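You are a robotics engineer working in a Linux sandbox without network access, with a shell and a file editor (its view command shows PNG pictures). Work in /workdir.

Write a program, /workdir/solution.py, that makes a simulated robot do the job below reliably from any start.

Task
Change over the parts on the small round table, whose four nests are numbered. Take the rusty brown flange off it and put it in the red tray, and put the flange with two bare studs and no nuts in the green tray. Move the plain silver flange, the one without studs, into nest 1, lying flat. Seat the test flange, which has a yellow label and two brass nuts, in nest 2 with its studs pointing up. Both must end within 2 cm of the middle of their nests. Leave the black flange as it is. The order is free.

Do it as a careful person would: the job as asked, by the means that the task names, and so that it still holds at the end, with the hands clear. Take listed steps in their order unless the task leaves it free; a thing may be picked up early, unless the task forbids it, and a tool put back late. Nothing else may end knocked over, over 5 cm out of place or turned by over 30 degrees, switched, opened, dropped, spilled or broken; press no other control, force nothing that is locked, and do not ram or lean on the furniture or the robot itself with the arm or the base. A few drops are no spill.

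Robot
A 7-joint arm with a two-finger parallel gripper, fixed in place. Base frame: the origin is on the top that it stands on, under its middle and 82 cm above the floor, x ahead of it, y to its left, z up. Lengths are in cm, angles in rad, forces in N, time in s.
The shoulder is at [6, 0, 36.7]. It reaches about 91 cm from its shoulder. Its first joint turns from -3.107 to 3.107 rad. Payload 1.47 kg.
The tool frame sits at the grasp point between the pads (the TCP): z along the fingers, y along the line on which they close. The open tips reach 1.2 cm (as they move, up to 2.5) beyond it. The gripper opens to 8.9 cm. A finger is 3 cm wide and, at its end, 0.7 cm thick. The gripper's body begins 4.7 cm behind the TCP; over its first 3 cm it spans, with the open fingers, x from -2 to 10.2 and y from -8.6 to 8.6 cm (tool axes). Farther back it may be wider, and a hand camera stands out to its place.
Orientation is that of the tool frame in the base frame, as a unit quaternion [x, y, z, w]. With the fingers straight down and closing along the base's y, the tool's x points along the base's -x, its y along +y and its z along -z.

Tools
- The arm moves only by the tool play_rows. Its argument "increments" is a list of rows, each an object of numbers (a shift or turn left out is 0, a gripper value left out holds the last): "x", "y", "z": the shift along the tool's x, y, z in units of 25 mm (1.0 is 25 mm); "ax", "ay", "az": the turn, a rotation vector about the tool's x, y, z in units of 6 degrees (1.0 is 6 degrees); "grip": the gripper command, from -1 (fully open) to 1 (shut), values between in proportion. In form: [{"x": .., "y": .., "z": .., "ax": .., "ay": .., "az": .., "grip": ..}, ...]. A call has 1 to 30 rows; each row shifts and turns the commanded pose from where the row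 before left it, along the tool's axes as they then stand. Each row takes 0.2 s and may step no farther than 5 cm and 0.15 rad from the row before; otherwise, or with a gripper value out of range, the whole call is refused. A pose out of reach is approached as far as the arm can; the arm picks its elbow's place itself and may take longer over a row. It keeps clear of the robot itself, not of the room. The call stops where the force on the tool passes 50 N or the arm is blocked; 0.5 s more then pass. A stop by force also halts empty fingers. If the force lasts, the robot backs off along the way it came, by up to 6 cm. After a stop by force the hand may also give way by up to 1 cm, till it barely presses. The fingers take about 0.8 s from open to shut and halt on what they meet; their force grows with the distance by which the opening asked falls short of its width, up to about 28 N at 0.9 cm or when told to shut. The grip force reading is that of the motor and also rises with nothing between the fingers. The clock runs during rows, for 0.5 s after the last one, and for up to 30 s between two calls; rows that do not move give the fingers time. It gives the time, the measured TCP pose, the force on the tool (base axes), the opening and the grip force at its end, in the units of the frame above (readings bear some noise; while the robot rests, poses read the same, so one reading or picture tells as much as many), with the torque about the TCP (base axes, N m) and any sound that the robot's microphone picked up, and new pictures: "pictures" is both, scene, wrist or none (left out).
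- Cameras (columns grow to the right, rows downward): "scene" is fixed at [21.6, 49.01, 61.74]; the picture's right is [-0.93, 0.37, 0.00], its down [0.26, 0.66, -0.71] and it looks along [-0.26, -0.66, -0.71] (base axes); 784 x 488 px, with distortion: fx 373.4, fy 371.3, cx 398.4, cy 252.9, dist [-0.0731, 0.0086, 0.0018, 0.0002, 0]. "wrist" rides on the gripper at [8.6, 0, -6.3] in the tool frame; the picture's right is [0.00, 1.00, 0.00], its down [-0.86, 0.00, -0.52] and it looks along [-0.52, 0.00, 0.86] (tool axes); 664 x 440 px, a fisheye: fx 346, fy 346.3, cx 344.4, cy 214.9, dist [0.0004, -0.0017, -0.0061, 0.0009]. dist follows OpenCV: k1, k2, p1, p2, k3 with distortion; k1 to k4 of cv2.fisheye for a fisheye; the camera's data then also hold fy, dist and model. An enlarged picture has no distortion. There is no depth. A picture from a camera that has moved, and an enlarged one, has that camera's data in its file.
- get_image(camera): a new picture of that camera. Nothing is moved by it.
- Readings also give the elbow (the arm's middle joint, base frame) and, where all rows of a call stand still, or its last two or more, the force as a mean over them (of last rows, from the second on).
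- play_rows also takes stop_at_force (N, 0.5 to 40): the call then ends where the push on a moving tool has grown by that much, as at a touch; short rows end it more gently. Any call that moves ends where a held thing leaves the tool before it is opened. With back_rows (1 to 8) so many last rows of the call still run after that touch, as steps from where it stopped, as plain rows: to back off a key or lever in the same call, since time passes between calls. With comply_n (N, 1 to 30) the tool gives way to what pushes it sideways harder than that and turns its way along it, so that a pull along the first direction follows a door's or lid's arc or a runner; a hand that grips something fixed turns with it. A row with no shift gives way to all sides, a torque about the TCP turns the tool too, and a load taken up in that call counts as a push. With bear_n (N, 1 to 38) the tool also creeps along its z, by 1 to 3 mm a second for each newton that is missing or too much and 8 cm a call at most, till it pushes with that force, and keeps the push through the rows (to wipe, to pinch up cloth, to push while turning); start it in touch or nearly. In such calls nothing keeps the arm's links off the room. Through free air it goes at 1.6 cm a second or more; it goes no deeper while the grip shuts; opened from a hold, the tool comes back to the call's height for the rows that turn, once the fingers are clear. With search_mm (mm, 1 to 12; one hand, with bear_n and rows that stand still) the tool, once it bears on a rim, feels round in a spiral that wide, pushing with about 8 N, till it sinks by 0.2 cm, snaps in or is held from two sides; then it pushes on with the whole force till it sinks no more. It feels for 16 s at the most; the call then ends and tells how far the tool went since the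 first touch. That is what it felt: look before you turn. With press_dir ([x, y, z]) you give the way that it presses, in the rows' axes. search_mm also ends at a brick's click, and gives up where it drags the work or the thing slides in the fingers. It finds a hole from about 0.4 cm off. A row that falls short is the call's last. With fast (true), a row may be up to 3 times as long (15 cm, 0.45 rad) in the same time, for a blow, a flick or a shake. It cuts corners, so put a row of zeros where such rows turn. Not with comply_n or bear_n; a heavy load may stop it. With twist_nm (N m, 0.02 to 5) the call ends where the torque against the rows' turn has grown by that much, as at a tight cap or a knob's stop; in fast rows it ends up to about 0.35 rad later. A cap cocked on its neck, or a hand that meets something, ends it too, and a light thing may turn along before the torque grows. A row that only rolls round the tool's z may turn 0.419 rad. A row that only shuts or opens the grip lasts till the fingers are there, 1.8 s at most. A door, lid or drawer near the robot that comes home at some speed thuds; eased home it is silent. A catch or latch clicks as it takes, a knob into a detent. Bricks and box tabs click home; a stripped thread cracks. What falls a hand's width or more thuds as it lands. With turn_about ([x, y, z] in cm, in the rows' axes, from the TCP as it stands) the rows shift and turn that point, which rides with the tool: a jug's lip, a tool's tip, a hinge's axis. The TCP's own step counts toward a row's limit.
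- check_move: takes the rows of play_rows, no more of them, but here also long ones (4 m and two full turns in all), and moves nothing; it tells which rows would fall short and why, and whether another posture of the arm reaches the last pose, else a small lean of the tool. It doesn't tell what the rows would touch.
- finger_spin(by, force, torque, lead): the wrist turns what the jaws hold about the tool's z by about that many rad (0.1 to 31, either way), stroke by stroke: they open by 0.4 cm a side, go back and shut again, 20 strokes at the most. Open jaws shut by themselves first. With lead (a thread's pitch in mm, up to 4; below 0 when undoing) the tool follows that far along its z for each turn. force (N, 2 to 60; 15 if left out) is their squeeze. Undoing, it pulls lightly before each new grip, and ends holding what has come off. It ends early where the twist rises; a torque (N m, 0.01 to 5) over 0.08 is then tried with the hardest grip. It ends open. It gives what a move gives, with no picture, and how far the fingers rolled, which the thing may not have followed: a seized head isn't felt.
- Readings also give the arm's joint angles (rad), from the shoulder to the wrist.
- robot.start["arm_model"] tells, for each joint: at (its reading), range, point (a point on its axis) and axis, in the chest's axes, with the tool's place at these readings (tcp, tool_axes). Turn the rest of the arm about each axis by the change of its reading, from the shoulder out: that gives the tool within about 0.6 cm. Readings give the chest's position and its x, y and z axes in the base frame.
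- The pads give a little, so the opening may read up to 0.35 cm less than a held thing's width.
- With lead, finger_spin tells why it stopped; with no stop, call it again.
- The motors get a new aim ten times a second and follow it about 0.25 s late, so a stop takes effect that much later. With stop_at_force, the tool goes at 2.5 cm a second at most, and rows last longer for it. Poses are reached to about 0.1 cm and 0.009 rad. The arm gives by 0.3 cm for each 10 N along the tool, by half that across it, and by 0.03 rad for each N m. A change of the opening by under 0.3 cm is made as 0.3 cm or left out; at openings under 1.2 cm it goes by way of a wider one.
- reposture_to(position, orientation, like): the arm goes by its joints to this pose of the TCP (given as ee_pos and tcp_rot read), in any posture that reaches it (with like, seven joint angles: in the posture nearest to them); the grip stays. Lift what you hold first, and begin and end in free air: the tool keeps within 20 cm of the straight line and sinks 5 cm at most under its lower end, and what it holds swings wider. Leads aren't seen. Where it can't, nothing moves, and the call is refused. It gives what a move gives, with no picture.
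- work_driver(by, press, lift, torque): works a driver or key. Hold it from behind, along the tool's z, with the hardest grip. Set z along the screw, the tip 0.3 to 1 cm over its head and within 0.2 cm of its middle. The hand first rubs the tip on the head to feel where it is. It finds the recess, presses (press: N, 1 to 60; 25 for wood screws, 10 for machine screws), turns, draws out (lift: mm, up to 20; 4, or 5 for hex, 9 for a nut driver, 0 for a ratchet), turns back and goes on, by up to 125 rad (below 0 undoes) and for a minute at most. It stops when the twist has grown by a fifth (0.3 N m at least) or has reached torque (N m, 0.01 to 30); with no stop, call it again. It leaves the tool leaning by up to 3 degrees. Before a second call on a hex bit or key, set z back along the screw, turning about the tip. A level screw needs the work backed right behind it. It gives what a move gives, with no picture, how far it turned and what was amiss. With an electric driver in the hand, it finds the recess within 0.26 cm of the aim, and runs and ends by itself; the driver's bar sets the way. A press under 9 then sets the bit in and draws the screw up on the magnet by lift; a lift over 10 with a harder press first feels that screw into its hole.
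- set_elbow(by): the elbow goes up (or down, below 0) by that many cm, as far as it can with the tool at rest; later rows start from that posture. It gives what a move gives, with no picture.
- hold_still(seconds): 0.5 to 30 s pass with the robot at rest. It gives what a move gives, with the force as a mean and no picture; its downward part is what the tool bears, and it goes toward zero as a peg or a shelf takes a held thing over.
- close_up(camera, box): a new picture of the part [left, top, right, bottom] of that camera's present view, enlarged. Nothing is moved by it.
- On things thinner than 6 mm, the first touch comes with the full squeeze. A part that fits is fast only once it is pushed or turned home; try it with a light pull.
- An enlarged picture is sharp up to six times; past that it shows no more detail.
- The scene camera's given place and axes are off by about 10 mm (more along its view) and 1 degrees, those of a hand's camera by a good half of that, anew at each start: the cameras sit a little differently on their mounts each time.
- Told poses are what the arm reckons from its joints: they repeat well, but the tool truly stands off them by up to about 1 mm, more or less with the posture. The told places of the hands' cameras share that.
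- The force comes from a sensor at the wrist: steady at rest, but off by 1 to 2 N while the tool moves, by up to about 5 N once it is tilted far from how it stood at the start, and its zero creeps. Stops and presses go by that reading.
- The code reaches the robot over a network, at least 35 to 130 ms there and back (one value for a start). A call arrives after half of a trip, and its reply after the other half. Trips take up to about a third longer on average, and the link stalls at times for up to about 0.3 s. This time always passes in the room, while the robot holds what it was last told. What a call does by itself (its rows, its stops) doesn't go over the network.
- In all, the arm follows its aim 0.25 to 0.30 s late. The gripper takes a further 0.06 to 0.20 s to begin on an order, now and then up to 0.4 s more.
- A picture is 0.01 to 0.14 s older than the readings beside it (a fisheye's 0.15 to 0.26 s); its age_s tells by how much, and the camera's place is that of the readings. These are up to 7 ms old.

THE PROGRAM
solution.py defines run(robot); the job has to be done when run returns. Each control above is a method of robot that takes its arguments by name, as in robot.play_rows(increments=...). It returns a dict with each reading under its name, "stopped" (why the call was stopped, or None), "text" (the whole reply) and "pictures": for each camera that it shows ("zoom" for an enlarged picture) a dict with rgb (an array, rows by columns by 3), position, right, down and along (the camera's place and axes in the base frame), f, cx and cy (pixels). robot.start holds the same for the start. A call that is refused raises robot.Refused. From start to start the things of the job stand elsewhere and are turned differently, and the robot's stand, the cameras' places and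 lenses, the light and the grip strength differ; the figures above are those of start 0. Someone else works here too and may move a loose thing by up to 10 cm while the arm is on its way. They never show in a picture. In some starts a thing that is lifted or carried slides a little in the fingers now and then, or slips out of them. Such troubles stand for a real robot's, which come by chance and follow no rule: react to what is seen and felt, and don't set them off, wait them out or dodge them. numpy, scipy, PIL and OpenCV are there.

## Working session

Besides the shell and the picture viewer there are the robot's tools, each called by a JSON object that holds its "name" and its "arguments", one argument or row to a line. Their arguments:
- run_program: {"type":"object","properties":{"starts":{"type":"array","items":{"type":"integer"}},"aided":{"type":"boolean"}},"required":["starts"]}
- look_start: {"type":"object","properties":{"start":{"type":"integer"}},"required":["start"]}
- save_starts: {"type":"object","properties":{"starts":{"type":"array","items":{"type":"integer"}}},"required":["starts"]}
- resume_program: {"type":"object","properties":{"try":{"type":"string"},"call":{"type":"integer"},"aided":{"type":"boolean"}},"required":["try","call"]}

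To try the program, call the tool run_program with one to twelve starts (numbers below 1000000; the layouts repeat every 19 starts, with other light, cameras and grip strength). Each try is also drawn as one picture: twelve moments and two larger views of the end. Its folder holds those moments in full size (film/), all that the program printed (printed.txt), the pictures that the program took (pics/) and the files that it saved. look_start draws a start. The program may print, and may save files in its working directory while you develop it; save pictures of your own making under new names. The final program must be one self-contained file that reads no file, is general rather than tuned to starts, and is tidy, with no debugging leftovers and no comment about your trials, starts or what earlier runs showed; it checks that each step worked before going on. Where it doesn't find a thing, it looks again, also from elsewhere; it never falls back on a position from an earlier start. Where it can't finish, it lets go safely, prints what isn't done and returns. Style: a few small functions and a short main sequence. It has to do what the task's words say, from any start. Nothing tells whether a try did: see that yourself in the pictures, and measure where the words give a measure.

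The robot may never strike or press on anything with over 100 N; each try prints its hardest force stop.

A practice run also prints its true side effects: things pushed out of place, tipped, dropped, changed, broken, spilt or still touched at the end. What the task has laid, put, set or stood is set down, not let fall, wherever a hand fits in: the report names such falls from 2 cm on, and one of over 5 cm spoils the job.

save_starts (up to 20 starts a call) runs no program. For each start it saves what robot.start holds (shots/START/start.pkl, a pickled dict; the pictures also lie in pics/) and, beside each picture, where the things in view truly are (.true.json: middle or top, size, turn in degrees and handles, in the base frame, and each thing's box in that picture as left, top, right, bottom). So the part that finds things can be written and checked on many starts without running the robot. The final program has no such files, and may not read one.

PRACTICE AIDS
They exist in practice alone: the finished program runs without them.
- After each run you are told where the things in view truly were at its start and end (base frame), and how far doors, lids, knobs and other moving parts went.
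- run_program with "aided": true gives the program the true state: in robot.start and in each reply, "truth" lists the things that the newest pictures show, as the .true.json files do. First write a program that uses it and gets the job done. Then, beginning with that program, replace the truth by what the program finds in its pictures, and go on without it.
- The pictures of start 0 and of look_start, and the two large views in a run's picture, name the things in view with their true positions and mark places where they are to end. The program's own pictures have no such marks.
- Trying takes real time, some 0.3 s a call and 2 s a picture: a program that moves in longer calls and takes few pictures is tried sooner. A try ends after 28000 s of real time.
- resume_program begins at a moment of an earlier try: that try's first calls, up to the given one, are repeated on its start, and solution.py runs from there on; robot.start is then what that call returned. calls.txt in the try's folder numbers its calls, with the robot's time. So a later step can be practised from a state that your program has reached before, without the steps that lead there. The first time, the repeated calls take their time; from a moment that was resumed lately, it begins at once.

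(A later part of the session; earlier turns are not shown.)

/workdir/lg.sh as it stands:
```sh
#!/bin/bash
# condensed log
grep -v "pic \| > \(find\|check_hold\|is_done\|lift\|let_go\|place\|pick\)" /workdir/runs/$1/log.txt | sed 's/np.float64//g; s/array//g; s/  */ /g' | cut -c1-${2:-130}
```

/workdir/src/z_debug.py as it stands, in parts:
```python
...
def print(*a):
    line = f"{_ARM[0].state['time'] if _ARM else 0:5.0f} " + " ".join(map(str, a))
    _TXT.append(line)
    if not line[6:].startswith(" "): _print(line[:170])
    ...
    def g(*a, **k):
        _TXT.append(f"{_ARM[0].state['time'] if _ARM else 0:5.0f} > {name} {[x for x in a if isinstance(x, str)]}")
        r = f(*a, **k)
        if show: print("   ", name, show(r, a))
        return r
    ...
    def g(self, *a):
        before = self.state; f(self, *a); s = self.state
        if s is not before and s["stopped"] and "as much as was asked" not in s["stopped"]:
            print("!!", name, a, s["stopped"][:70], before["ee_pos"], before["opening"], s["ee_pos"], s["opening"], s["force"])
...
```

{"name": "run_program", "arguments": {
  "starts": [312,313,314,315,316,318,319,320,321,322,323,324]
}}

```text
start 312: the program ran to its end; ended at 445 s after 200 calls; force stops 0; side effects: none; picture: runs/027_start312/film.png
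truly, at the start (base frame, cm): rusty flange middle [31.8, 3.1, 7.5], turned 58.0 degrees; red scrap tray top [7.0, -34.8, 0.3], turned -85.0 degrees; zinc-plated flange middle [41.5, 15.3, 7.1], turned 180.0 degrees; round table nest one top [28.7, 2.5, 6.8], turned -90.0 degrees; bare studded flange middle [41.2, -10.3, 8.5], turned 0.0 degrees; green tray top [24.5, 32.7, 0.3], turned 62.0 degrees; studded test flange middle [-5.7, 39.5, 1.7], turned -90.0 degrees; round table nest two top [41.5, -10.3, 6.8], turned 0.0 degrees; blackened flange middle [54.3, 2.5, 7.1], turned 90.0 degrees; small round table middle [41.5, 2.5, 6.2], turned to -0.0 degrees (shut 0.0, open 360.0); grey tray middle [50.0, 39.0, 2.0], turned -90.0 degrees; green tray middle [24.5, 32.7, 2.0], turned 62.0 degrees
truly, at the end (base frame, cm): rusty flange middle [6.7, -30.9, 0.7], turned -90.0 degrees; red scrap tray top [7.0, -34.8, 0.3], turned -85.0 degrees; zinc-plated flange middle [28.8, 2.6, 7.1], turned -91.0 degrees; round table nest one top [28.7, 2.5, 6.8], turned -90.0 degrees; bare studded flange middle [23.6, 31.1, 2.1], turned 60.0 degrees; green tray top [24.5, 32.7, 0.3], turned 62.0 degrees; studded test flange middle [41.7, -10.2, 8.5], turned 179.0 degrees; round table nest two top [41.5, -10.3, 6.8], turned 0.0 degrees; blackened flange middle [54.3, 2.5, 7.1], turned 90.0 degrees; brass nut middle [46.3, -10.3, 7.8], turned 179.0 degrees; brass nut middle [37.1, -10.2, 7.8], turned 179.0 degrees; small round table middle [41.5, 2.5, 6.2], turned to -0.0 degrees (shut 0.0, open 360.0); round table power switch middle [23.1, -19.8, 5.2], turned to 0.0 degrees (shut 0.0, open 90.0); scale pan middle [54.2, -35.0, 4.9], slid to -0.0 (shut 0.0, open 0.8); round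 table index button middle [23.1, -25.9, 4.5], slid to -0.0 (shut 0.0, open 0.4)
truly, parts that move: small round table turns from 0 (shut) to 360 (open) degrees: -0 at the start, -0 to -0 on the way, -0 at the end; round table power switch turns from 0 (shut) to 90 (open) degrees: 0 at the start, 0 to 0 on the way, 0 at the end; round table index button slides from 0 (shut) to 4 (open) mm: -0 at the start, -0 to -0 on the way, -0 at the end; scale power button slides from 0 (shut) to 4 (open) mm: -0 at the start, -0 to -0 on the way, -0 at the end; scale pan slides from 0 (shut) to 8 (open) mm: -0 at the start, -0 to -0 on the way, -0 at the end; scale tare button slides from 0 (shut) to 4 (open) mm: -0 at the start, -0 to -0 on the way, -0 at the end
  445 All four flanges are in place.

start 313: the program ran to its end; ended at 521 s after 242 calls; force stops 0; side effects: none; picture: runs/027_start313/film.png
truly, at the start (base frame, cm): rusty flange middle [32.7, -2.4, 7.4], turned 51.0 degrees; zinc-plated flange middle [41.5, 10.3, 7.1], turned 180.0 degrees; round table nest one top [28.7, -2.5, 6.8], turned -90.0 degrees; bare studded flange middle [41.1, -15.2, 8.5], turned 0.0 degrees; green tray top [27.0, 24.4, 0.3], turned -79.0 degrees; studded test flange middle [7.8, 27.7, 1.7], turned -90.0 degrees; round table nest two top [41.5, -15.3, 6.8], turned 0.0 degrees; blackened flange middle [54.3, -2.5, 7.1], turned 90.0 degrees; small round table middle [41.5, -2.5, 6.2], turned to -0.0 degrees (shut 0.0, open 360.0); green tray middle [27.0, 24.4, 2.0], turned -79.0 degrees; grey tray middle [50.0, 34.0, 2.0], turned -90.0 degrees
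truly, at the end (base frame, cm): rusty flange middle [6.4, -43.9, 0.7], turned -90.0 degrees; red scrap tray top [4.5, -47.3, 0.3], turned 63.0 degrees; zinc-plated flange middle [28.8, -2.6, 7.1], turned 90.0 degrees; round table nest one top [28.7, -2.5, 6.8], turned -90.0 degrees; bare studded flange middle [26.6, 26.7, 2.1], turned 60.0 degrees; green tray top [27.0, 24.4, 0.3], turned -79.0 degrees; studded test flange middle [41.7, -15.2, 8.5], turned 180.0 degrees; round table nest two top [41.5, -15.3, 6.8], turned 0.0 degrees; blackened flange middle [54.3, -2.5, 7.1], turned 90.0 degrees; brass nut middle [46.3, -15.3, 7.8], turned 180.0 degrees; brass nut middle [37.1, -15.2, 7.8], turned 180.0 degrees; small round table middle [41.5, -2.5, 6.2], turned to 0.0 degrees (shut 0.0, open 360.0); round table power switch middle [23.1, -24.8, 5.2], turned to 0.0 degrees (shut 0.0, open 90.0); round table index button middle [23.1, -30.9, 4.5], slid to -0.0 (shut 0.0, open 0.4); scale pan middle [54.2, -40.0, 4.9], slid to -0.0 (shut 0.0, open 0.8)
truly, parts that move: small round table turns from 0 (shut) to 360 (open) degrees: -0 at the start, -0 to -0 on the way, 0 at the end; round table power switch turns from 0 (shut) to 90 (open) degrees: 0 at the start, 0 to 0 on the way, 0 at the end; round table index button slides from 0 (shut) to 4 (open) mm: -0 at the start, -0 to -0 on the way, -0 at the end; scale power button slides from 0 (shut) to 4 (open) mm: -0 at the start, -0 to -0 on the way, -0 at the end; scale pan slides from 0 (shut) to 8 (open) mm: -0 at the start, -0 to -0 on the way, -0 at the end; scale tare button slides from 0 (shut) to 4 (open) mm: -0 at the start, -0 to -0 on the way, -0 at the end
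  196 ! stopped in row 9: the held thing left the tool; the commanded pose is now the measured one [] [42.18, -2.43, 10.87] [0.7, 0.4, -0.2] [0.358, 0.161, -0.391, 2.634,
  196 Trouble: the flange slipped out
  400 ! stopped in row 27: the held thing left the tool; the commanded pose is now the measured one [] [42.36, -15.19, 13.09] [0.5, 0.5, 0.0] [0.276, 0.185, -0.635, 2.531
  400 Trouble: the flange slipped out
  520 All four flanges are in place.

start 314: the program ran to its end; ended at 904 s after 348 calls; force stops 0; side effects: none; picture: runs/027_start314/film.png
truly, at the start (base frame, cm): rusty flange middle [31.5, -2.0, 7.5], turned -52.0 degrees; red scrap tray top [4.3, -50.2, 0.3], turned 50.0 degrees; zinc-plated flange middle [44.8, 12.3, 7.1], turned -180.0 degrees; round table nest one top [28.7, -2.5, 6.8], turned -90.0 degrees; bare studded flange middle [41.2, -15.3, 8.5], turned 0.0 degrees; green tray top [25.6, 34.7, 0.3], turned -101.0 degrees; studded test flange middle [-4.6, 39.8, 1.7], turned -90.0 degrees; round table nest two top [41.5, -15.3, 6.8], turned 0.0 degrees; blackened flange middle [54.3, -2.5, 7.1], turned 90.0 degrees; round table index button middle [23.1, -30.9, 4.5], slid to -0.0 (shut 0.0, open 0.4); scale power button middle [43.6, -42.2, 4.1], slid to -0.0 (shut 0.0, open 0.4); stud middle [31.1, -42.5, 2.0], turned -87.0 degrees; stud middle [29.9, -43.9, 2.1], turned 88.0 degrees; steel cup middle [31.0, -43.0, 2.5], turned -90.0 degrees; scale tare button middle [43.6, -46.8, 4.1], slid to -0.0 (shut 0.0, open 0.4); stud middle [31.7, -43.0, 1.1], turned 175.0 degrees
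truly, at the end (base frame, cm): rusty flange middle [5.5, -48.9, 0.7], turned -90.0 degrees; red scrap tray top [4.3, -50.2, 0.3], turned 50.0 degrees; zinc-plated flange middle [28.8, -2.5, 7.1], turned -90.0 degrees; round table nest one top [28.7, -2.5, 6.8], turned -90.0 degrees; bare studded flange middle [24.4, 33.8, 2.1], turned 57.0 degrees; green tray top [24.8, 35.6, 0.3], turned -104.0 degrees; studded test flange middle [41.7, -15.2, 8.5], turned 179.0 degrees; round table nest two top [41.5, -15.3, 6.8], turned 0.0 degrees; blackened flange middle [54.3, -2.5, 7.1], turned 90.0 degrees; brass nut middle [46.3, -15.3, 7.8], turned 180.0 degrees; brass nut middle [37.1, -15.1, 7.8], turned 179.0 degrees; small round table middle [41.5, -2.5, 6.2], turned to -0.0 degrees (shut 0.0, open 360.0); round table power switch middle [23.1, -24.8, 5.2], turned to 0.0 degrees (shut 0.0, open 90.0); round table index button middle [23.1, -30.9, 4.5], slid to -0.0 (shut 0.0, open 0.4); scale pan middle [54.2, -40.0, 4.9], slid to -0.0 (shut 0.0, open 0.8)
truly, parts that move: round table index button slides from 0 (shut) to 4 (open) mm: -0 at the start, -0 to -0 on the way, -0 at the end; scale power button slides from 0 (shut) to 4 (open) mm: -0 at the start, -0 to -0 on the way, -0 at the end; scale tare button slides from 0 (shut) to 4 (open) mm: -0 at the start, -0 to -0 on the way, -0 at the end; gauge plunger slides from 0 (shut) to 70 (open) mm: 0 at the start, 0 to 0 on the way, 0 at the end; round table power switch turns from 0 (shut) to 90 (open) degrees: 0 at the start, 0 to 0 on the way, 0 at the end; small round table turns from 0 (shut) to 360 (open) degrees: -0 at the start, -0 to -0 on the way, -0 at the end; scale pan slides from 0 (shut) to 8 (open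) mm: -0 at the start, -0 to -0 on the way, -0 at the end
   69 ! stopped in row 6: the held thing left the tool; the commanded pose is now the measured one [] [38.34, -2.34, 10.57] [-0.2, -0.2, 0.3] [-0.223, 0.066, 0.145, 2.772
   69 Trouble: the flange slipped out
  460 ! stopped in row 18: the held thing left the tool; the commanded pose is now the measured one [] [43.02, 13.29, 13.02] [0.0, -0.9, 0.6] [-0.154, 0.166, 0.475, 2.532
  460 Trouble: the flange slipped out
  678 ! stopped in row 14: the held thing left the tool; the commanded pose is now the measured one [] [30.18, 27.94, 13.33] [0.0, -0.7, 0.9] [0.422, 0.091, 0.424, 2.604,
  678 Trouble: the flange slipped out
  904 All four flanges are in place.

start 315: the program ran to its end; ended at 492 s after 207 calls; force stops 0; side effects: none; picture: runs/027_start315/film.png
truly, at the start (base frame, cm): rusty flange middle [31.7, 14.3, 7.1], turned 41.0 degrees; red scrap tray top [2.6, -35.4, 0.3], turned 105.0 degrees; zinc-plated flange middle [41.5, 30.3, 7.1], turned 180.0 degrees; round table nest one top [28.7, 17.5, 6.8], turned -90.0 degrees; bare studded flange middle [41.2, 4.7, 8.5], turned 0.0 degrees; green tray top [22.1, 45.0, 0.3], turned -85.0 degrees; studded test flange middle [0.4, 43.9, 1.7], turned -90.0 degrees; round table nest two top [41.5, 4.7, 6.8], turned 0.0 degrees; blackened flange middle [54.3, 17.5, 7.1], turned 90.0 degrees; small round table middle [41.5, 17.5, 6.2], turned to -0.0 degrees (shut 0.0, open 360.0); green tray middle [22.1, 45.0, 2.0], turned -85.0 degrees; grey tray middle [50.0, 54.0, 2.0], turned -90.0 degrees
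truly, at the end (base frame, cm): rusty flange middle [3.0, -37.4, 0.7], turned -90.0 degrees; red scrap tray top [2.6, -35.4, 0.3], turned 105.0 degrees; zinc-plated flange middle [28.8, 17.6, 7.1], turned -90.0 degrees; round table nest one top [28.7, 17.5, 6.8], turned -90.0 degrees; bare studded flange middle [22.3, 43.2, 2.1], turned 60.0 degrees; green tray top [22.1, 45.0, 0.3], turned -85.0 degrees; studded test flange middle [41.7, 4.8, 8.5], turned 179.0 degrees; round table nest two top [41.5, 4.7, 6.8], turned 0.0 degrees; blackened flange middle [54.3, 17.5, 7.1], turned 90.0 degrees; brass nut middle [46.3, 4.7, 7.8], turned 179.0 degrees; brass nut middle [37.1, 4.9, 7.8], turned 179.0 degrees; small round table middle [41.5, 17.5, 6.2], turned to -0.0 degrees (shut 0.0, open 360.0); round table power switch middle [23.1, -4.8, 5.2], turned to 0.0 degrees (shut 0.0, open 90.0); scale pan middle [54.2, -20.0, 4.9], slid to -0.0 (shut 0.0, open 0.8)
truly, parts that move: small round table turns from 0 (shut) to 360 (open) degrees: -0 at the start, -0 to -0 on the way, -0 at the end; round table power switch turns from 0 (shut) to 90 (open) degrees: 0 at the start, 0 to 0 on the way, 0 at the end; round table index button slides from 0 (shut) to 4 (open) mm: -0 at the start, -0 to -0 on the way, -0 at the end; scale power button slides from 0 (shut) to 4 (open) mm: -0 at the start, -0 to -0 on the way, -0 at the end; scale pan slides from 0 (shut) to 8 (open) mm: -0 at the start, -0 to -0 on the way, -0 at the end; gauge plunger slides from 0 (shut) to 70 (open) mm: 0 at the start, 0 to 0 on the way, 0 at the end; scale tare button slides from 0 (shut) to 4 (open) mm: -0 at the start, -0 to -0 on the way, -0 at the end
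  492 All four flanges are in place.

start 316: the program ran to its end; ended at 545 s after 246 calls; force stops 0; side effects: none; picture: runs/027_start316/film.png
truly, at the start (base frame, cm): rusty flange middle [28.7, -7.5, 7.1], turned -90.0 degrees; red scrap tray top [1.4, -40.9, 0.3], turned -96.0 degrees; zinc-plated flange middle [41.5, 5.3, 7.1], turned 180.0 degrees; round table nest one top [28.7, -7.5, 6.8], turned -90.0 degrees; bare studded flange middle [41.2, -20.3, 8.5], turned 0.0 degrees; green tray top [25.2, 21.2, 0.3], turned -104.0 degrees; studded test flange middle [-2.9, 27.2, 1.7], turned -90.0 degrees; round table nest two top [41.5, -20.3, 6.8], turned 0.0 degrees; blackened flange middle [54.3, -7.5, 7.1], turned 90.0 degrees; round table power switch middle [23.1, -29.8, 5.2], turned to 0.0 degrees (shut 0.0, open 90.0); round table index button middle [23.1, -35.9, 4.5], slid to -0.0 (shut 0.0, open 0.4); small round table middle [41.5, -7.5, 6.2], turned to -0.0 degrees (shut 0.0, open 360.0); stud middle [31.1, -47.5, 2.0], turned -87.0 degrees; steel cup middle [31.0, -48.0, 2.5], turned -90.0 degrees; stud middle [28.7, -48.0, 1.1], turned 175.0 degrees; stud middle [29.9, -48.9, 2.1], turned 88.0 degrees
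truly, at the end (base frame, cm): rusty flange middle [1.3, -43.0, 0.7], turned -90.0 degrees; red scrap tray top [1.3, -40.9, 0.3], turned -96.0 degrees; zinc-plated flange middle [28.8, -7.5, 7.1], turned 91.0 degrees; round table nest one top [28.7, -7.5, 6.8], turned -90.0 degrees; bare studded flange middle [25.8, 23.3, 2.1], turned 60.0 degrees; green tray top [25.2, 21.2, 0.3], turned -104.0 degrees; studded test flange middle [41.5, -20.3, 8.5], turned -180.0 degrees; round table nest two top [41.5, -20.3, 6.8], turned 0.0 degrees; blackened flange middle [54.3, -7.5, 7.1], turned 90.0 degrees; brass nut middle [36.9, -20.3, 7.8], turned -180.0 degrees; brass nut middle [46.1, -20.3, 7.8], turned -180.0 degrees; small round table middle [41.5, -7.5, 6.2], turned to 0.0 degrees (shut 0.0, open 360.0); round table power switch middle [23.1, -29.8, 5.2], turned to 0.0 degrees (shut 0.0, open 90.0); round table index button middle [23.1, -35.9, 4.5], slid to -0.0 (shut 0.0, open 0.4)
truly, parts that move: round table power switch turns from 0 (shut) to 90 (open) degrees: 0 at the start, 0 to 0 on the way, 0 at the end; round table index button slides from 0 (shut) to 4 (open) mm: -0 at the start, -0 to -0 on the way, -0 at the end; small round table turns from 0 (shut) to 360 (open) degrees: -0 at the start, -0 to -0 on the way, 0 at the end; scale power button slides from 0 (shut) to 4 (open) mm: -0 at the start, -0 to -0 on the way, -0 at the end; scale pan slides from 0 (shut) to 8 (open) mm: -0 at the start, -0 to -0 on the way, -0 at the end; scale tare button slides from 0 (shut) to 4 (open) mm: -0 at the start, -0 to -0 on the way, -0 at the end; gauge plunger slides from 0 (shut) to 70 (open) mm: 0 at the start, 0 to 0 on the way, 0 at the end
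  300 ! stopped in row 5: the held thing left the tool; the commanded pose is now the measured one [] [38.83, 0.74, 12.19] [0.4, 0.3, -0.2] [-0.447, 0.01, 0.468, 2.758, -
  300 Trouble: the flange slipped out
  337 ! stopped in row 10: the held thing left the tool; the commanded pose is now the measured one [] [31.57, -6.07, 12.29] [0.5, 0.2, -0.3] [-0.232, -0.192, -0.002, 2.9
  337 Trouble: the flange slipped out
  545 All four flanges are in place.

start 318: the program ran to its end; ended at 478 s after 207 calls; force stops 1, the hardest at 50 N; side effects: none; picture: runs/027_start318/film.png
truly, at the start (base frame, cm): rusty flange middle [31.3, 4.1, 7.1], turned 139.0 degrees; red scrap tray top [4.2, -38.4, 0.3], turned -92.0 degrees; zinc-plated flange middle [38.2, 22.3, 7.1], turned 180.0 degrees; round table nest one top [28.7, 7.5, 6.8], turned -90.0 degrees; bare studded flange middle [42.2, -6.0, 8.7], turned 98.0 degrees; green tray top [21.3, 21.3, 0.3], turned -95.0 degrees; studded test flange middle [0.7, 37.1, 1.7], turned -90.0 degrees; round table nest two top [41.5, -5.3, 6.8], turned 0.0 degrees; blackened flange middle [51.9, 11.1, 7.1], turned 110.0 degrees; small round table middle [41.5, 7.5, 6.2], turned to 0.0 degrees (shut 0.0, open 360.0); green tray middle [21.3, 21.3, 2.0], turned -95.0 degrees
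truly, at the end (base frame, cm): rusty flange middle [4.2, -40.5, 0.7], turned 90.0 degrees; red scrap tray top [4.2, -38.4, 0.3], turned -92.0 degrees; zinc-plated flange middle [28.8, 7.5, 7.1], turned 90.0 degrees; round table nest one top [28.7, 7.5, 6.8], turned -90.0 degrees; bare studded flange middle [21.7, 25.6, 2.1], turned -60.0 degrees; green tray top [21.3, 21.3, 0.3], turned -95.0 degrees; studded test flange middle [41.7, -5.3, 8.5], turned 178.0 degrees; round table nest two top [41.5, -5.3, 6.8], turned 0.0 degrees; blackened flange middle [51.9, 11.1, 7.1], turned 110.0 degrees; brass nut middle [46.2, -5.5, 7.8], turned 178.0 degrees; brass nut middle [37.1, -5.1, 7.8], turned 178.0 degrees; small round table middle [41.5, 7.5, 6.2], turned to 0.0 degrees (shut 0.0, open 360.0); round table power switch middle [23.1, -14.8, 5.2], turned to 0.0 degrees (shut 0.0, open 90.0); scale pan middle [54.2, -30.0, 4.9], slid to -0.0 (shut 0.0, open 0.8)
truly, parts that move: small round table turns from 0 (shut) to 360 (open) degrees: 0 at the start, 0 to 0 on the way, 0 at the end; round table power switch turns from 0 (shut) to 90 (open) degrees: 0 at the start, 0 to 0 on the way, 0 at the end; round table index button slides from 0 (shut) to 4 (open) mm: -0 at the start, -0 to -0 on the way, -0 at the end; scale power button slides from 0 (shut) to 4 (open) mm: -0 at the start, -0 to -0 on the way, -0 at the end; scale pan slides from 0 (shut) to 8 (open) mm: -0 at the start, -0 to -0 on the way, -0 at the end; gauge plunger slides from 0 (shut) to 70 (open) mm: 0 at the start, 0 to 0 on the way, 0 at the end; scale tare button slides from 0 (shut) to 4 (open) mm: -0 at the start, -0 to -0 on the way, -0 at the end
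   78 !! grip (np.float64(5.800000000000001),) stopped in row 1: the force on the tool passed its limit at 50 N (the  [31.25, 4.32, 8.46] 8.19 [31.34, 4.31, 8.71] 7.08 [1
  478 All four flanges are in place.

start 319: the program ran to its end; ended at 503 s after 224 calls; force stops 0; side effects: none; picture: runs/027_start319/film.png
truly, at the start (base frame, cm): rusty flange middle [47.5, -28.7, 7.1], turned -180.0 degrees; red scrap tray top [32.7, -3.7, 0.3], turned -107.0 degrees; zinc-plated flange middle [60.3, -41.5, 7.1], turned 90.0 degrees; round table nest one top [47.5, -28.7, 6.8], turned 180.0 degrees; bare studded flange middle [34.7, -41.2, 8.5], turned -90.0 degrees; green tray top [66.3, -10.1, 0.3], turned 104.0 degrees; studded test flange middle [90.3, -2.6, 1.7], turned -180.0 degrees; round table nest two top [34.7, -41.5, 6.8], turned -90.0 degrees; blackened flange middle [47.5, -54.3, 7.1], turned 0.0 degrees; red scrap tray middle [32.7, -3.7, 4.5], turned -107.0 degrees
truly, at the end (base frame, cm): rusty flange middle [33.7, 0.2, 0.7], turned -150.0 degrees; red scrap tray top [32.7, -3.7, 0.3], turned -107.0 degrees; zinc-plated flange middle [47.6, -28.8, 7.1], turned 179.0 degrees; round table nest one top [47.5, -28.7, 6.8], turned -180.0 degrees; bare studded flange middle [66.0, -8.3, 2.1], turned 0.0 degrees; green tray top [66.3, -10.1, 0.3], turned 104.0 degrees; studded test flange middle [34.8, -41.7, 8.5], turned 90.0 degrees; round table nest two top [34.7, -41.5, 6.8], turned -90.0 degrees; blackened flange middle [47.5, -54.3, 7.1], turned 0.0 degrees; brass nut middle [34.8, -37.1, 7.8], turned 90.0 degrees; brass nut middle [34.8, -46.3, 7.8], turned 90.0 degrees; round table power switch middle [25.2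, -23.1, 5.2], turned to 0.0 degrees (shut 0.0, open 90.0); round table index button middle [19.1, -23.1, 4.5], slid to -0.0 (shut 0.0, open 0.4); small round table middle [47.5, -41.5, 6.2], turned to 0.0 degrees (shut 0.0, open 360.0); scale power button middle [7.8, -43.6, 4.1], slid to -0.0 (shut 0.0, open 0.4); stud middle [7.5, -31.1, 2.0], turned -177.0 degrees
truly, parts that move: small round table turns from 0 (shut) to 360 (open) degrees: -0 at the start, -0 to -0 on the way, 0 at the end; round table power switch turns from 0 (shut) to 90 (open) degrees: 0 at the start, 0 to 0 on the way, 0 at the end; round table index button slides from 0 (shut) to 4 (open) mm: -0 at the start, -0 to -0 on the way, -0 at the end; scale power button slides from 0 (shut) to 4 (open) mm: -0 at the start, -0 to -0 on the way, -0 at the end; scale pan slides from 0 (shut) to 8 (open) mm: -0 at the start, -0 to -0 on the way, -0 at the end; scale tare button slides from 0 (shut) to 4 (open) mm: -0 at the start, -0 to -0 on the way, -0 at the end
  503 All four flanges are in place.

start 320: the program ran to its end; ended at 399 s after 175 calls; force stops 0; side effects: none; picture: runs/027_start320/film.png
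truly, at the start (base frame, cm): rusty flange middle [66.5, -30.2, 7.3], turned 26.0 degrees; red scrap tray top [35.9, -2.9, 0.3], turned -87.0 degrees; zinc-plated flange middle [77.9, -37.7, 7.1], turned 89.0 degrees; round table nest one top [67.5, -28.7, 6.8], turned 180.0 degrees; bare studded flange middle [54.8, -41.2, 8.5], turned -90.0 degrees; green tray top [92.4, -18.8, 0.3], turned 175.0 degrees; studded test flange middle [83.5, 5.2, 1.7], turned 180.0 degrees; round table nest two top [54.7, -41.5, 6.8], turned -90.0 degrees; blackened flange middle [71.2, -51.9, 7.1], turned 56.0 degrees; red scrap tray middle [35.9, -2.9, 4.5], turned -87.0 degrees; round table power switch middle [45.2, -23.1, 5.2], turned to 0.0 degrees (shut 0.0, open 90.0); round table index button middle [39.1, -23.1, 4.5], slid to -0.0 (shut 0.0, open 0.4); stud middle [27.0, -28.8, 1.1], turned 85.0 degrees; stud middle [27.5, -31.1, 2.0], turned -177.0 degrees; stud middle [26.1, -30.0, 2.1], turned -2.0 degrees; brass nut middle [78.9, 5.2, 1.0], turned 180.0 degrees
truly, at the end (base frame, cm): rusty flange middle [35.7, 1.0, 0.7], turned 60.0 degrees; red scrap tray top [35.9, -2.9, 0.3], turned -87.0 degrees; zinc-plated flange middle [67.5, -28.8, 7.1], turned 180.0 degrees; round table nest one top [67.5, -28.7, 6.8], turned 180.0 degrees; bare studded flange middle [86.5, -18.3, 2.1], turned 0.0 degrees; green tray top [92.4, -18.8, 0.3], turned 175.0 degrees; studded test flange middle [54.8, -41.6, 8.5], turned 90.0 degrees; round table nest two top [54.7, -41.5, 6.8], turned -90.0 degrees; blackened flange middle [71.2, -51.9, 7.1], turned 56.0 degrees; round table index button middle [39.1, -23.1, 4.5], slid to -0.0 (shut 0.0, open 0.4); round table power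 switch middle [45.2, -23.1, 5.2], turned to 0.0 degrees (shut 0.0, open 90.0); brass nut middle [54.8, -37.0, 7.8], turned 90.0 degrees; stud middle [27.5, -31.1, 2.0], turned -177.0 degrees; stud middle [26.1, -30.0, 2.1], turned -2.0 degrees; steel cup middle [27.0, -31.0, 2.5], turned 180.0 degrees; stud middle [27.0, -28.8, 1.1], turned 85.0 degrees
truly, parts that move: round table power switch turns from 0 (shut) to 90 (open) degrees: 0 at the start, 0 to 0 on the way, 0 at the end; round table index button slides from 0 (shut) to 4 (open) mm: -0 at the start, -0 to -0 on the way, -0 at the end; small round table turns from 0 (shut) to 360 (open) degrees: 0 at the start, 0 to 0 on the way, 0 at the end; scale pan slides from 0 (shut) to 8 (open) mm: -0 at the start, -0 to -0 on the way, -0 at the end; scale power button slides from 0 (shut) to 4 (open) mm: -0 at the start, -0 to -0 on the way, -0 at the end; gauge plunger slides from 0 (shut) to 70 (open) mm: 0 at the start, 0 to 0 on the way, 0 at the end; scale tare button slides from 0 (shut) to 4 (open) mm: -0 at the start, -0 to -0 on the way, -0 at the end
  399 All four flanges are in place.

start 321: the program ran to its end; ended at 518 s after 215 calls; force stops 0; side effects: none; picture: runs/027_start321/film.png
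truly, at the start (base frame, cm): rusty flange middle [30.6, -0.9, 7.1], turned 72.0 degrees; red scrap tray top [0.7, -46.1, 0.3], turned -75.0 degrees; zinc-plated flange middle [41.5, 15.3, 7.1], turned 180.0 degrees; round table nest one top [28.7, 2.5, 6.8], turned -90.0 degrees; bare studded flange middle [42.0, -10.2, 8.5], turned 177.0 degrees; green tray top [24.8, 36.5, 0.3], turned -97.0 degrees; studded test flange middle [-4.9, 37.4, 1.7], turned -90.0 degrees; round table nest two top [41.5, -10.3, 6.8], turned 0.0 degrees; blackened flange middle [54.3, 2.5, 7.1], turned 90.0 degrees; small round table middle [41.5, 2.5, 6.2], turned to 0.0 degrees (shut 0.0, open 360.0); round table power switch middle [23.1, -19.8, 5.2], turned to 0.0 degrees (shut 0.0, open 90.0); round table index button middle [23.1, -25.9, 4.5], slid to -0.0 (shut 0.0, open 0.4); scale pan middle [54.2, -35.0, 4.9], slid to -0.0 (shut 0.0, open 0.8); counting scale middle [50.7, -35.0, 1.8], turned -90.0 degrees; scale power button middle [43.6, -37.2, 4.1], slid to -0.0 (shut 0.0, open 0.4)
truly, at the end (base frame, cm): rusty flange middle [1.2, -48.2, 0.7], turned -89.0 degrees; red scrap tray top [0.7, -46.1, 0.3], turned -75.0 degrees; zinc-plated flange middle [28.8, 2.6, 7.1], turned -90.0 degrees; round table nest one top [28.7, 2.5, 6.8], turned -90.0 degrees; bare studded flange middle [24.6, 34.6, 2.1], turned -120.0 degrees; green tray top [24.8, 36.5, 0.3], turned -97.0 degrees; studded test flange middle [41.7, -10.3, 8.5], turned 179.0 degrees; round table nest two top [41.5, -10.3, 6.8], turned 0.0 degrees; blackened flange middle [54.3, 2.5, 7.1], turned 90.0 degrees; brass nut middle [46.3, -10.3, 7.8], turned 179.0 degrees; brass nut middle [37.1, -10.2, 7.8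], turned 179.0 degrees; small round table middle [41.5, 2.5, 6.2], turned to -0.0 degrees (shut 0.0, open 360.0); round table power switch middle [23.1, -19.8, 5.2], turned to 0.0 degrees (shut 0.0, open 90.0); scale pan middle [54.2, -35.0, 4.9], slid to -0.0 (shut 0.0, open 0.8); round table index button middle [23.1, -25.9, 4.5], slid to -0.0 (shut 0.0, open 0.4)
truly, parts that move: small round table turns from 0 (shut) to 360 (open) degrees: 0 at the start, 0 to 0 on the way, -0 at the end; round table power switch turns from 0 (shut) to 90 (open) degrees: 0 at the start, 0 to 0 on the way, 0 at the end; round table index button slides from 0 (shut) to 4 (open) mm: -0 at the start, -0 to -0 on the way, -0 at the end; scale pan slides from 0 (shut) to 8 (open) mm: -0 at the start, -0 to -0 on the way, -0 at the end; scale power button slides from 0 (shut) to 4 (open) mm: -0 at the start, -0 to -0 on the way, -0 at the end; scale tare button slides from 0 (shut) to 4 (open) mm: -0 at the start, -0 to -0 on the way, -0 at the end; gauge plunger slides from 0 (shut) to 70 (open) mm: 0 at the start, 0 to 0 on the way, 0 at the end
  518 All four flanges are in place.

start 322: the program ran to its end; ended at 679 s after 295 calls; force stops 0; side effects: none; picture: runs/027_start322/film.png
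truly, at the start (base frame, cm): rusty flange middle [32.1, 6.4, 7.1], turned 105.0 degrees; red scrap tray top [-0.7, -38.9, 0.3], turned -102.0 degrees; zinc-plated flange middle [41.5, 15.3, 7.1], turned 180.0 degrees; round table nest one top [28.7, 2.5, 6.8], turned -90.0 degrees; bare studded flange middle [45.7, -7.3, 8.5], turned 115.0 degrees; green tray top [21.8, 36.7, 0.3], turned -91.0 degrees; studded test flange middle [-0.5, 38.5, 1.7], turned -90.0 degrees; round table nest two top [41.5, -10.3, 6.8], turned 0.0 degrees; blackened flange middle [54.3, 2.5, 7.1], turned 90.0 degrees; small round table middle [41.5, 2.5, 6.2], turned to -0.0 degrees (shut 0.0, open 360.0); grey tray middle [50.0, 39.0, 2.0], turned -90.0 degrees; green tray middle [21.8, 36.7, 2.0], turned -91.0 degrees
truly, at the end (base frame, cm): rusty flange middle [0.3, -35.0, 0.7], turned 90.0 degrees; red scrap tray top [-0.7, -38.9, 0.3], turned -102.0 degrees; zinc-plated flange middle [28.8, 2.6, 7.1], turned -90.0 degrees; round table nest one top [28.7, 2.5, 6.8], turned -90.0 degrees; bare studded flange middle [21.8, 34.9, 2.1], turned -120.0 degrees; green tray top [21.8, 36.7, 0.3], turned -91.0 degrees; studded test flange middle [41.7, -10.3, 8.5], turned 180.0 degrees; round table nest two top [41.5, -10.3, 6.8], turned 0.0 degrees; blackened flange middle [54.3, 2.5, 7.1], turned 90.0 degrees; brass nut middle [46.3, -10.3, 7.8], turned 180.0 degrees; brass nut middle [37.1, -10.3, 7.8], turned 180.0 degrees; small round table middle [41.5, 2.5, 6.2], turned to -0.0 degrees (shut 0.0, open 360.0); round table power switch middle [23.1, -19.8, 5.2], turned to 0.0 degrees (shut 0.0, open 90.0); scale pan middle [54.2, -35.0, 4.9], slid to -0.0 (shut 0.0, open 0.8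); round table index button middle [23.1, -25.9, 4.5], slid to -0.0 (shut 0.0, open 0.4)
truly, parts that move: small round table turns from 0 (shut) to 360 (open) degrees: -0 at the start, -0 to -0 on the way, -0 at the end; round table power switch turns from 0 (shut) to 90 (open) degrees: 0 at the start, 0 to 0 on the way, 0 at the end; round table index button slides from 0 (shut) to 4 (open) mm: -0 at the start, -0 to -0 on the way, -0 at the end; scale power button slides from 0 (shut) to 4 (open) mm: -0 at the start, -0 to -0 on the way, -0 at the end; scale pan slides from 0 (shut) to 8 (open) mm: -0 at the start, -0 to -0 on the way, -0 at the end; gauge plunger slides from 0 (shut) to 70 (open) mm: 0 at the start, 0 to 0 on the way, 0 at the end; scale tare button slides from 0 (shut) to 4 (open) mm: -0 at the start, -0 to -0 on the way, -0 at the end
  270 Trouble: the bare-studded flange is no longer where it was
  502 ! stopped in row 10: the held thing left the tool; the commanded pose is now the measured one [] [37.13, 20.44, 13.27] [0.3, -0.2, 0.1] [0.75, 0.099, -0.164, 2.58, 
  502 Trouble: the flange slipped out
  555 ! stopped in row 10: the held thing left the tool; the commanded pose is now the measured one [] [42.79, -10.84, 13.18] [-0.1, -0.2, 0.2] [0.101, 0.115, -0.368, 2.5
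  555 Trouble: the flange slipped out
  679 All four flanges are in place.

start 323: the program ran to its end; ended at 593 s after 273 calls; force stops 0; side effects: none; picture: runs/027_start323/film.png
truly, at the start (base frame, cm): rusty flange middle [30.9, -2.6, 7.4], turned -126.0 degrees; red scrap tray top [6.0, -34.2, 0.3], turned 104.0 degrees; zinc-plated flange middle [41.5, 10.3, 7.1], turned 180.0 degrees; round table nest one top [28.7, -2.5, 6.8], turned -90.0 degrees; bare studded flange middle [44.7, -11.2, 8.8], turned 116.0 degrees; green tray top [20.8, 23.4, 0.3], turned -88.0 degrees; studded test flange middle [-6.1, 31.6, 1.7], turned -90.0 degrees; round table nest two top [41.5, -15.3, 6.8], turned 0.0 degrees; blackened flange middle [54.3, -2.5, 7.1], turned 90.0 degrees; small round table middle [41.5, -2.5, 6.2], turned to -0.0 degrees (shut 0.0, open 360.0); green tray middle [20.8, 23.4, 2.0], turned -88.0 degrees; grey tray middle [50.0, 34.0, 2.0], turned -90.0 degrees
truly, at the end (base frame, cm): rusty flange middle [6.0, -34.2, 0.7], turned 90.0 degrees; red scrap tray top [6.0, -34.2, 0.3], turned 104.0 degrees; zinc-plated flange middle [28.8, -2.6, 7.1], turned 90.0 degrees; round table nest one top [28.7, -2.5, 6.8], turned -90.0 degrees; bare studded flange middle [20.8, 25.8, 2.1], turned -120.0 degrees; green tray top [20.8, 23.4, 0.3], turned -88.0 degrees; studded test flange middle [41.7, -15.2, 8.5], turned 180.0 degrees; round table nest two top [41.5, -15.3, 6.8], turned 0.0 degrees; blackened flange middle [54.3, -2.5, 7.1], turned 90.0 degrees; brass nut middle [46.3, -15.2, 7.8], turned 180.0 degrees; brass nut middle [37.1, -15.2, 7.8], turned 180.0 degrees; small round table middle [41.5,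 -2.5, 6.2], turned to 0.0 degrees (shut 0.0, open 360.0); round table power switch middle [23.1, -24.8, 5.2], turned to 0.0 degrees (shut 0.0, open 90.0); round table index button middle [23.1, -30.9, 4.5], slid to -0.0 (shut 0.0, open 0.4); scale pan middle [54.2, -40.0, 4.9], slid to -0.0 (shut 0.0, open 0.8)
truly, parts that move: small round table turns from 0 (shut) to 360 (open) degrees: -0 at the start, -0 to -0 on the way, 0 at the end; round table power switch turns from 0 (shut) to 90 (open) degrees: 0 at the start, 0 to 0 on the way, 0 at the end; round table index button slides from 0 (shut) to 4 (open) mm: -0 at the start, -0 to -0 on the way, -0 at the end; scale power button slides from 0 (shut) to 4 (open) mm: -0 at the start, -0 to -0 on the way, -0 at the end; scale pan slides from 0 (shut) to 8 (open) mm: -0 at the start, -0 to -0 on the way, -0 at the end; scale tare button slides from 0 (shut) to 4 (open) mm: -0 at the start, -0 to -0 on the way, -0 at the end; gauge plunger slides from 0 (shut) to 70 (open) mm: 0 at the start, 0 to 0 on the way, 0 at the end
  175 Trouble: the bare-studded flange is no longer where it was
  270 ! stopped in row 5: the held thing left the tool; the commanded pose is now the measured one [] [39.03, 8.24, 12.12] [0.0, -0.1, -0.1] [-0.126, 0.045, 0.361, 2.721,
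  270 Trouble: the flange slipped out
  593 All four flanges are in place.

start 324: the program ran to its end; ended at 518 s after 226 calls; force stops 1, the hardest at 50 N; side effects: none; picture: runs/027_start324/film.png
truly, at the start (base frame, cm): rusty flange middle [28.7, -2.5, 7.1], turned -90.0 degrees; zinc-plated flange middle [41.5, 10.3, 7.1], turned 180.0 degrees; round table nest one top [28.7, -2.5, 6.8], turned -90.0 degrees; bare studded flange middle [44.8, -12.3, 8.5], turned -154.0 degrees; green tray top [22.1, 35.5, 0.3], turned -101.0 degrees; studded test flange middle [-1.0, 38.6, 1.7], turned -90.0 degrees; round table nest two top [41.5, -15.3, 6.8], turned 0.0 degrees; blackened flange middle [54.3, -2.5, 7.1], turned 90.0 degrees; scale power button middle [43.6, -42.2, 4.1], slid to -0.0 (shut 0.0, open 0.4); gauge plunger middle [50.3, -61.5, 20.7], slid to 0.0 (shut 0.0, open 7.0); scale tare button middle [43.6, -46.8, 4.1], slid to -0.0 (shut 0.0, open 0.4); scale pan middle [54.2, -40.0, 4.9], slid to -0.0 (shut 0.0, open 0.8); round table index button middle [23.1, -30.9, 4.5], slid to -0.0 (shut 0.0, open 0.4); round table power switch middle [23.1, -24.8, 5.2], turned to 0.0 degrees (shut 0.0, open 90.0); stud middle [31.1, -42.5, 2.0], turned -87.0 degrees; counting scale middle [50.7, -40.0, 1.8], turned -90.0 degrees
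truly, at the end (base frame, cm): rusty flange middle [4.3, -43.3, 0.7], turned -90.0 degrees; red scrap tray top [1.6, -40.2, 0.3], turned 132.0 degrees; zinc-plated flange middle [28.7, -2.6, 7.1], turned 90.0 degrees; round table nest one top [28.7, -2.5, 6.8], turned -90.0 degrees; bare studded flange middle [21.8, 33.7, 2.1], turned -120.0 degrees; green tray top [22.1, 35.5, 0.3], turned -101.0 degrees; studded test flange middle [41.6, -15.2, 8.5], turned 179.0 degrees; round table nest two top [41.5, -15.3, 6.8], turned 0.0 degrees; blackened flange middle [54.3, -2.5, 7.1], turned 90.0 degrees; brass nut middle [46.2, -15.3, 7.8], turned 179.0 degrees; brass nut middle [37.0, -15.1, 7.8], turned 179.0 degrees; small round table middle [41.5, -2.5, 6.2], turned to 0.0 degrees (shut 0.0, open 360.0); round table power switch middle [23.1, -24.8, 5.2], turned to 0.0 degrees (shut 0.0, open 90.0); round table index button middle [23.1, -30.9, 4.5], slid to -0.0 (shut 0.0, open 0.4); scale pan middle [54.2, -40.0, 4.9], slid to -0.0 (shut 0.0, open 0.8)
truly, parts that move: scale power button slides from 0 (shut) to 4 (open) mm: -0 at the start, -0 to -0 on the way, -0 at the end; gauge plunger slides from 0 (shut) to 70 (open) mm: 0 at the start, 0 to 0 on the way, 0 at the end; scale tare button slides from 0 (shut) to 4 (open) mm: -0 at the start, -0 to -0 on the way, -0 at the end; scale pan slides from 0 (shut) to 8 (open) mm: -0 at the start, -0 to -0 on the way, -0 at the end; round table index button slides from 0 (shut) to 4 (open) mm: -0 at the start, -0 to -0 on the way, -0 at the end; round table power switch turns from 0 (shut) to 90 (open) degrees: 0 at the start, 0 to 0 on the way, 0 at the end; small round table turns from 0 (shut) to 360 (open)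 degrees: -0 at the start, -0 to -0 on the way, 0 at the end
   65 ! stopped in row 3: the held thing left the tool; the commanded pose is now the measured one [] [28.78, -2.58, 10.06] [0.0, -0.1, -0.1] [-0.367, -0.173, 0.346, 3.08
   65 Trouble: the flange slipped out
  107 !! grip (np.float64(5.800000000000002),) stopped in row 1: the force on the tool passed its limit at 50 N (the  [29.06, -2.59, 8.51] 8.2 [29.07, -2.54, 8.67] 7.12 [
  518 All four flanges are in place.
```

```bash
cd /workdir; python audit.py $(cd runs; ls -d 027_*); python - <<'E'
import glob,re,ast,numpy as np
rows=[]
for f in sorted(glob.glob('runs/027_*/log.txt')):
    L=open(f).read().split('\n'); felt=None
    for l in L:
        if 'grasp cost' in l: g=re.findall(r'[-\d.]+',l.split('array')[1]); felt=0
        if 'felt short' in l and felt is not None: felt=float(l.split()[3])
        m=re.search(r'closed (\[.*?\]) ([\d.]+) (\[.*\])',l)
        if m:
            F,p=ast.literal_eval(m[1]),ast.literal_eval(m[3]); rows.append((F[2],f[14:17],float(m[2]),p[2],float(g[2]),round(np.hypot(p[0]-6,p[1])),felt))
rows.sort(reverse=True)
for r in rows: print(*r,end=' | ')
E
echo; ./lg.sh 027_start314 130 | sed -n '/^ *4[0-9][0-9] /,/^ *8[0-2][0-9] /p'
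```

```text
027_start312 
027_start313 
027_start314 t871 bare-studded flange jumped 1.3 (None); t875 green tray jumped 1.2 (None)
027_start315 
027_start316 
027_start318 
027_start319 
027_start320 
027_start321 
027_start322 
027_start323 
027_start324 
7.4 321 7.23 8.63 8.6 25 0 | 5.7 324 7.09 8.65 8.6 23 0 | 5.4 316 7.08 8.68 8.6 36 0 | 4.7 321 7.08 8.69 8.6 36 0 | 3.9 322 7.13 8.87 8.8 33 0 | 3.8 314 7.07 8.66 8.6 36 0 | 3.7 315 7.11 8.68 8.6 29 0 | 3.6 316 7.08 8.7 8.6 36 0 | 3.5 323 7.09 8.72 8.6 36 0 | 3.5 316 7.25 8.69 8.7 24 0 | 3.5 314 7.25 1.84 1.8 41 0 | 3.4 322 7.09 8.7 8.6 39 0 | 3.4 318 7.08 8.67 8.6 36 0 | 3.4 315 7.26 8.63 8.6 35 0.15 | 3.4 315 7.07 8.68 8.6 40 0 | 3.3 323 7.24 1.84 1.8 34 0 | 3.3 318 7.08 8.68 8.6 36 0 | 3.3 314 7.16 8.67 8.6 41 0 | 3.2 314 7.25 1.86 1.8 36 0.17 | 3.1 324 7.09 8.74 8.7 36 0 | 3.1 312 7.07 8.67 8.6 36 0 | 3.0 324 7.24 1.87 1.8 39 0 | 3.0 314 7.25 8.65 8.6 39 0 | 3.0 314 7.07 8.65 8.6 36 0 | 2.9 312 7.07 8.65 8.6 36 0 | 2.8 322 7.09 8.69 8.6 36 0 | 2.8 316 7.08 9.02 9.0 34 0 | 2.6 324 7.12 8.67 8.6 23 0 | 2.5 324 7.09 8.72 8.6 37 0.13 | 2.5 324 7.09 8.69 8.6 36 0 | 2.5 319 7.13 8.73 8.6 50 0 | 2.5 316 7.08 8.67 8.6 40 0 | 2.5 312 7.23 8.61 8.6 37 0 | 2.4 322 7.09 8.68 8.6 27 0 | 2.4 314 7.25 1.86 1.8 36 0 | 2.4 313 7.11 8.73 8.6 37 0 | 2.3 323 7.09 8.68 8.6 37 0 | 2.3 322 7.09 8.68 8.6 36 0 | 2.3 320 7.14 9.21 9.1 74 0 | 2.3 319 7.25 8.65 8.6 50 0 | 2.3 312 7.07 8.65 8.6 26 0 | 2.2 314 7.13 8.88 8.9 28 0 | 2.2 313 7.17 1.89 1.8 28 0 | 2.2 313 7.08 8.87 8.8 37 0 | 2.1 318 7.12 8.9 8.9 36 0 | 2.1 313 7.23 8.87 8.8 27 0 | 2.1 313 7.08 8.7 8.6 36 0 | 2.0 322 7.13 8.81 8.8 39 0 | 2.0 320 7.07 2.32 2.2 78 0 | 2.0 319 7.08 8.69 8.6 59 0 | 2.0 315 7.26 1.87 1.8 44 0 | 2.0 315 7.07 8.67 8.6 40 0 | 1.9 323 7.09 8.72 8.6 36 0 | 1.9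 321 7.11 8.78 8.7 39 0 | 1.9 318 7.25 1.84 1.8 38 0.14 | 1.9 316 7.08 8.73 8.6 36 0 | 1.8 323 7.2 8.8 8.8 31 0 | 1.8 321 7.23 8.74 8.6 37 0 | 1.8 321 7.08 8.71 8.6 36 0 | 1.8 319 7.13 8.67 8.6 68 0 | 1.8 315 7.11 8.7 8.6 47 0 | 1.6 322 7.24 1.84 1.8 39 0 | 1.6 314 0.59 7.4 7.5 41 0 | 1.5 313 7.23 8.65 8.6 39 0 | 1.4 323 7.09 8.93 8.9 25 0 | 1.4 319 7.13 8.7 8.6 59 0 | 1.3 321 7.23 1.87 1.8 39 0 | 1.2 316 7.15 1.86 1.8 30 0 | 1.1 314 0.59 7.54 7.5 39 0 | 1.1 312 7.23 1.82 1.8 41 0 | 1.0 322 7.09 8.66 8.6 40 0 | 1.0 319 7.08 2.2 2.1 77 0 | 1.0 314 7.07 8.67 8.6 26 0 | 1.0 312 7.12 8.65 8.6 39 0 | 0.8 320 7.14 9.21 9.1 81 0 | 0.8 316 7.13 8.99 9.0 29 0 | 0.7 324 7.24 8.68 8.6 41 0 | 0.7 323 7.16 8.66 8.6 40 0 | 0.7 320 7.14 8.79 8.8 68 0 | 0.7 320 7.07 8.9 8.8 64 0 | 0.4 313 7.23 9.47 9.4 39 0 | 0.3 323 7.09 9.13 9.1 36 0 | 0.3 322 7.13 9.17 9.1 38 0.16 | 0.3 318 7.16 8.66 8.6 40 0 | 0.2 319 0.87 4.51 4.5 79 0 | 0.2 313 7.11 8.72 8.6 36 0 | -0.4 318 7.08 8.71 8.6 26 0.14 | 
 440 find [-4.5, 39.84, 0.01, 90.14, 0.14]
 440 grasp cost ((7.1), (1.0), ([ -4.5, 39.8, 1.8, -23.6, 0. , -0.1]))
 453 closed [1.7, -1.8, 3.5] 7.25 [-4.44, 39.89, 1.84]
 454 felt short 0.14 [-4.5, 39.81, 2.54] [0.2, -1.1, -2.0]
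 456 check_hold ([-0.21, 0.11, 1.83, -8.89, 0.61], 7.25, [0.1, -0.8, -2.0])
 460 ! stopped in row 18: the held thing left the tool; the commanded pose is now the measured one [] [43.02, 13.29, 13.02] [0.0, 
 460 Trouble: the flange slipped out
 482 fallen 0.46 [38.8 22.3 2.8 66.3]
 532 fallen 0.57 [38.8 22.3 3.1 66.9]
 575 fallen 0.63 [38.8 22.3 3.2 67.8]
 575 find [38.54, 21.78, 3.38, -18.16, 67.83]
 575 grasp cost ((0.6), (4.3), ([ 40.5, 23. , 7.5, -61.7, -0. , 22.2]))
 613 closed [0.0, -1.4, 1.6] 0.59 [40.49, 22.88, 7.4]
 616 check_hold ([-1.2, 0.25, 4.43, -0.18, 89.84], 0.59, [0.3, -0.3, -2.1])
 624 check_hold ([-1.2, 0.25, 4.43, -0.18, 89.84], 0.59, [1.3, -0.2, -2.3])
 627 check_hold ([-1.2, 0.25, 4.43, -0.18, 89.84], 0.59, [0.9, -0.2, -2.1])
 631 felt short 5.24 [7.4, 38.89, 5.56] [1.1, 0.1, -2.2]
 635 is_done False
 656 find [6.41, 35.82, -0.02, 125.06, 0.43]
 656 grasp cost ((7.1), (1.2), ([ 6.4, 35.8, 1.8, 26.7, 0. , -0.2]))
 665 felt short 0.17 [6.36, 35.98, 1.79] [-0.1, -1.0, 0.7]
 666 closed [0.4, 0.7, 3.2] 7.25 [6.4, 36.0, 1.86]
 668 felt short 0.17 [6.46, 35.87, 2.57] [0.1, -0.8, -2.1]
 669 check_hold ([-0.37, 0.16, 1.83, -8.62, 0.45], 7.25, [0.2, -0.8, -1.8])
 675 check_hold ([-0.23, -0.01, 2.01, -4.0, 1.32], 7.16, [0.1, -0.7, -1.6])
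 678 ! stopped in row 14: the held thing left the tool; the commanded pose is now the measured one [] [30.18, 27.94, 13.33] [0.0, 
 678 Trouble: the flange slipped out
 703 fallen 0.52 [36.9 18.9 3.3 66.3]
 728 fallen 0.66 [36.9 19. 3.3 66.4]
 728 find [36.51, 19.38, 3.49, 34.25, 66.41]
 728 grasp cost ((0.6), (4.4), ([ 39.4, 19.3, 7.5, 17. , -7.3, -23.6]))
 754 closed [0.1, -0.6, 1.1] 0.59 [39.35, 19.29, 7.54]
 758 check_hold ([-1.32, -0.24, 4.76, -0.07, 89.95], 0.59, [0.6, -1.2, -1.5])
 764 check_hold ([-1.32, -0.24, 4.76, -0.07, 89.95], 0.59, [0.0, -1.1, -1.7])
 767 check_hold ([-1.32, -0.24, 4.76, -0.07, 89.95], 0.59, [0.1, -1.0, -1.7])
 771 felt short 5.07 [3.17, 36.92, 5.68] [-0.1, -1.4, -1.3]
 776 is_done False
 796 find [6.65, 35.74, -0.0, 112.23, 0.4]
 796 grasp cost ((7.1), (1.2), ([ 6.6, 35.7, 1.8, 14.3, -0. , 0.3]))
 806 closed [-0.6, -1.6, 2.4] 7.25 [6.61, 35.82, 1.86]
```

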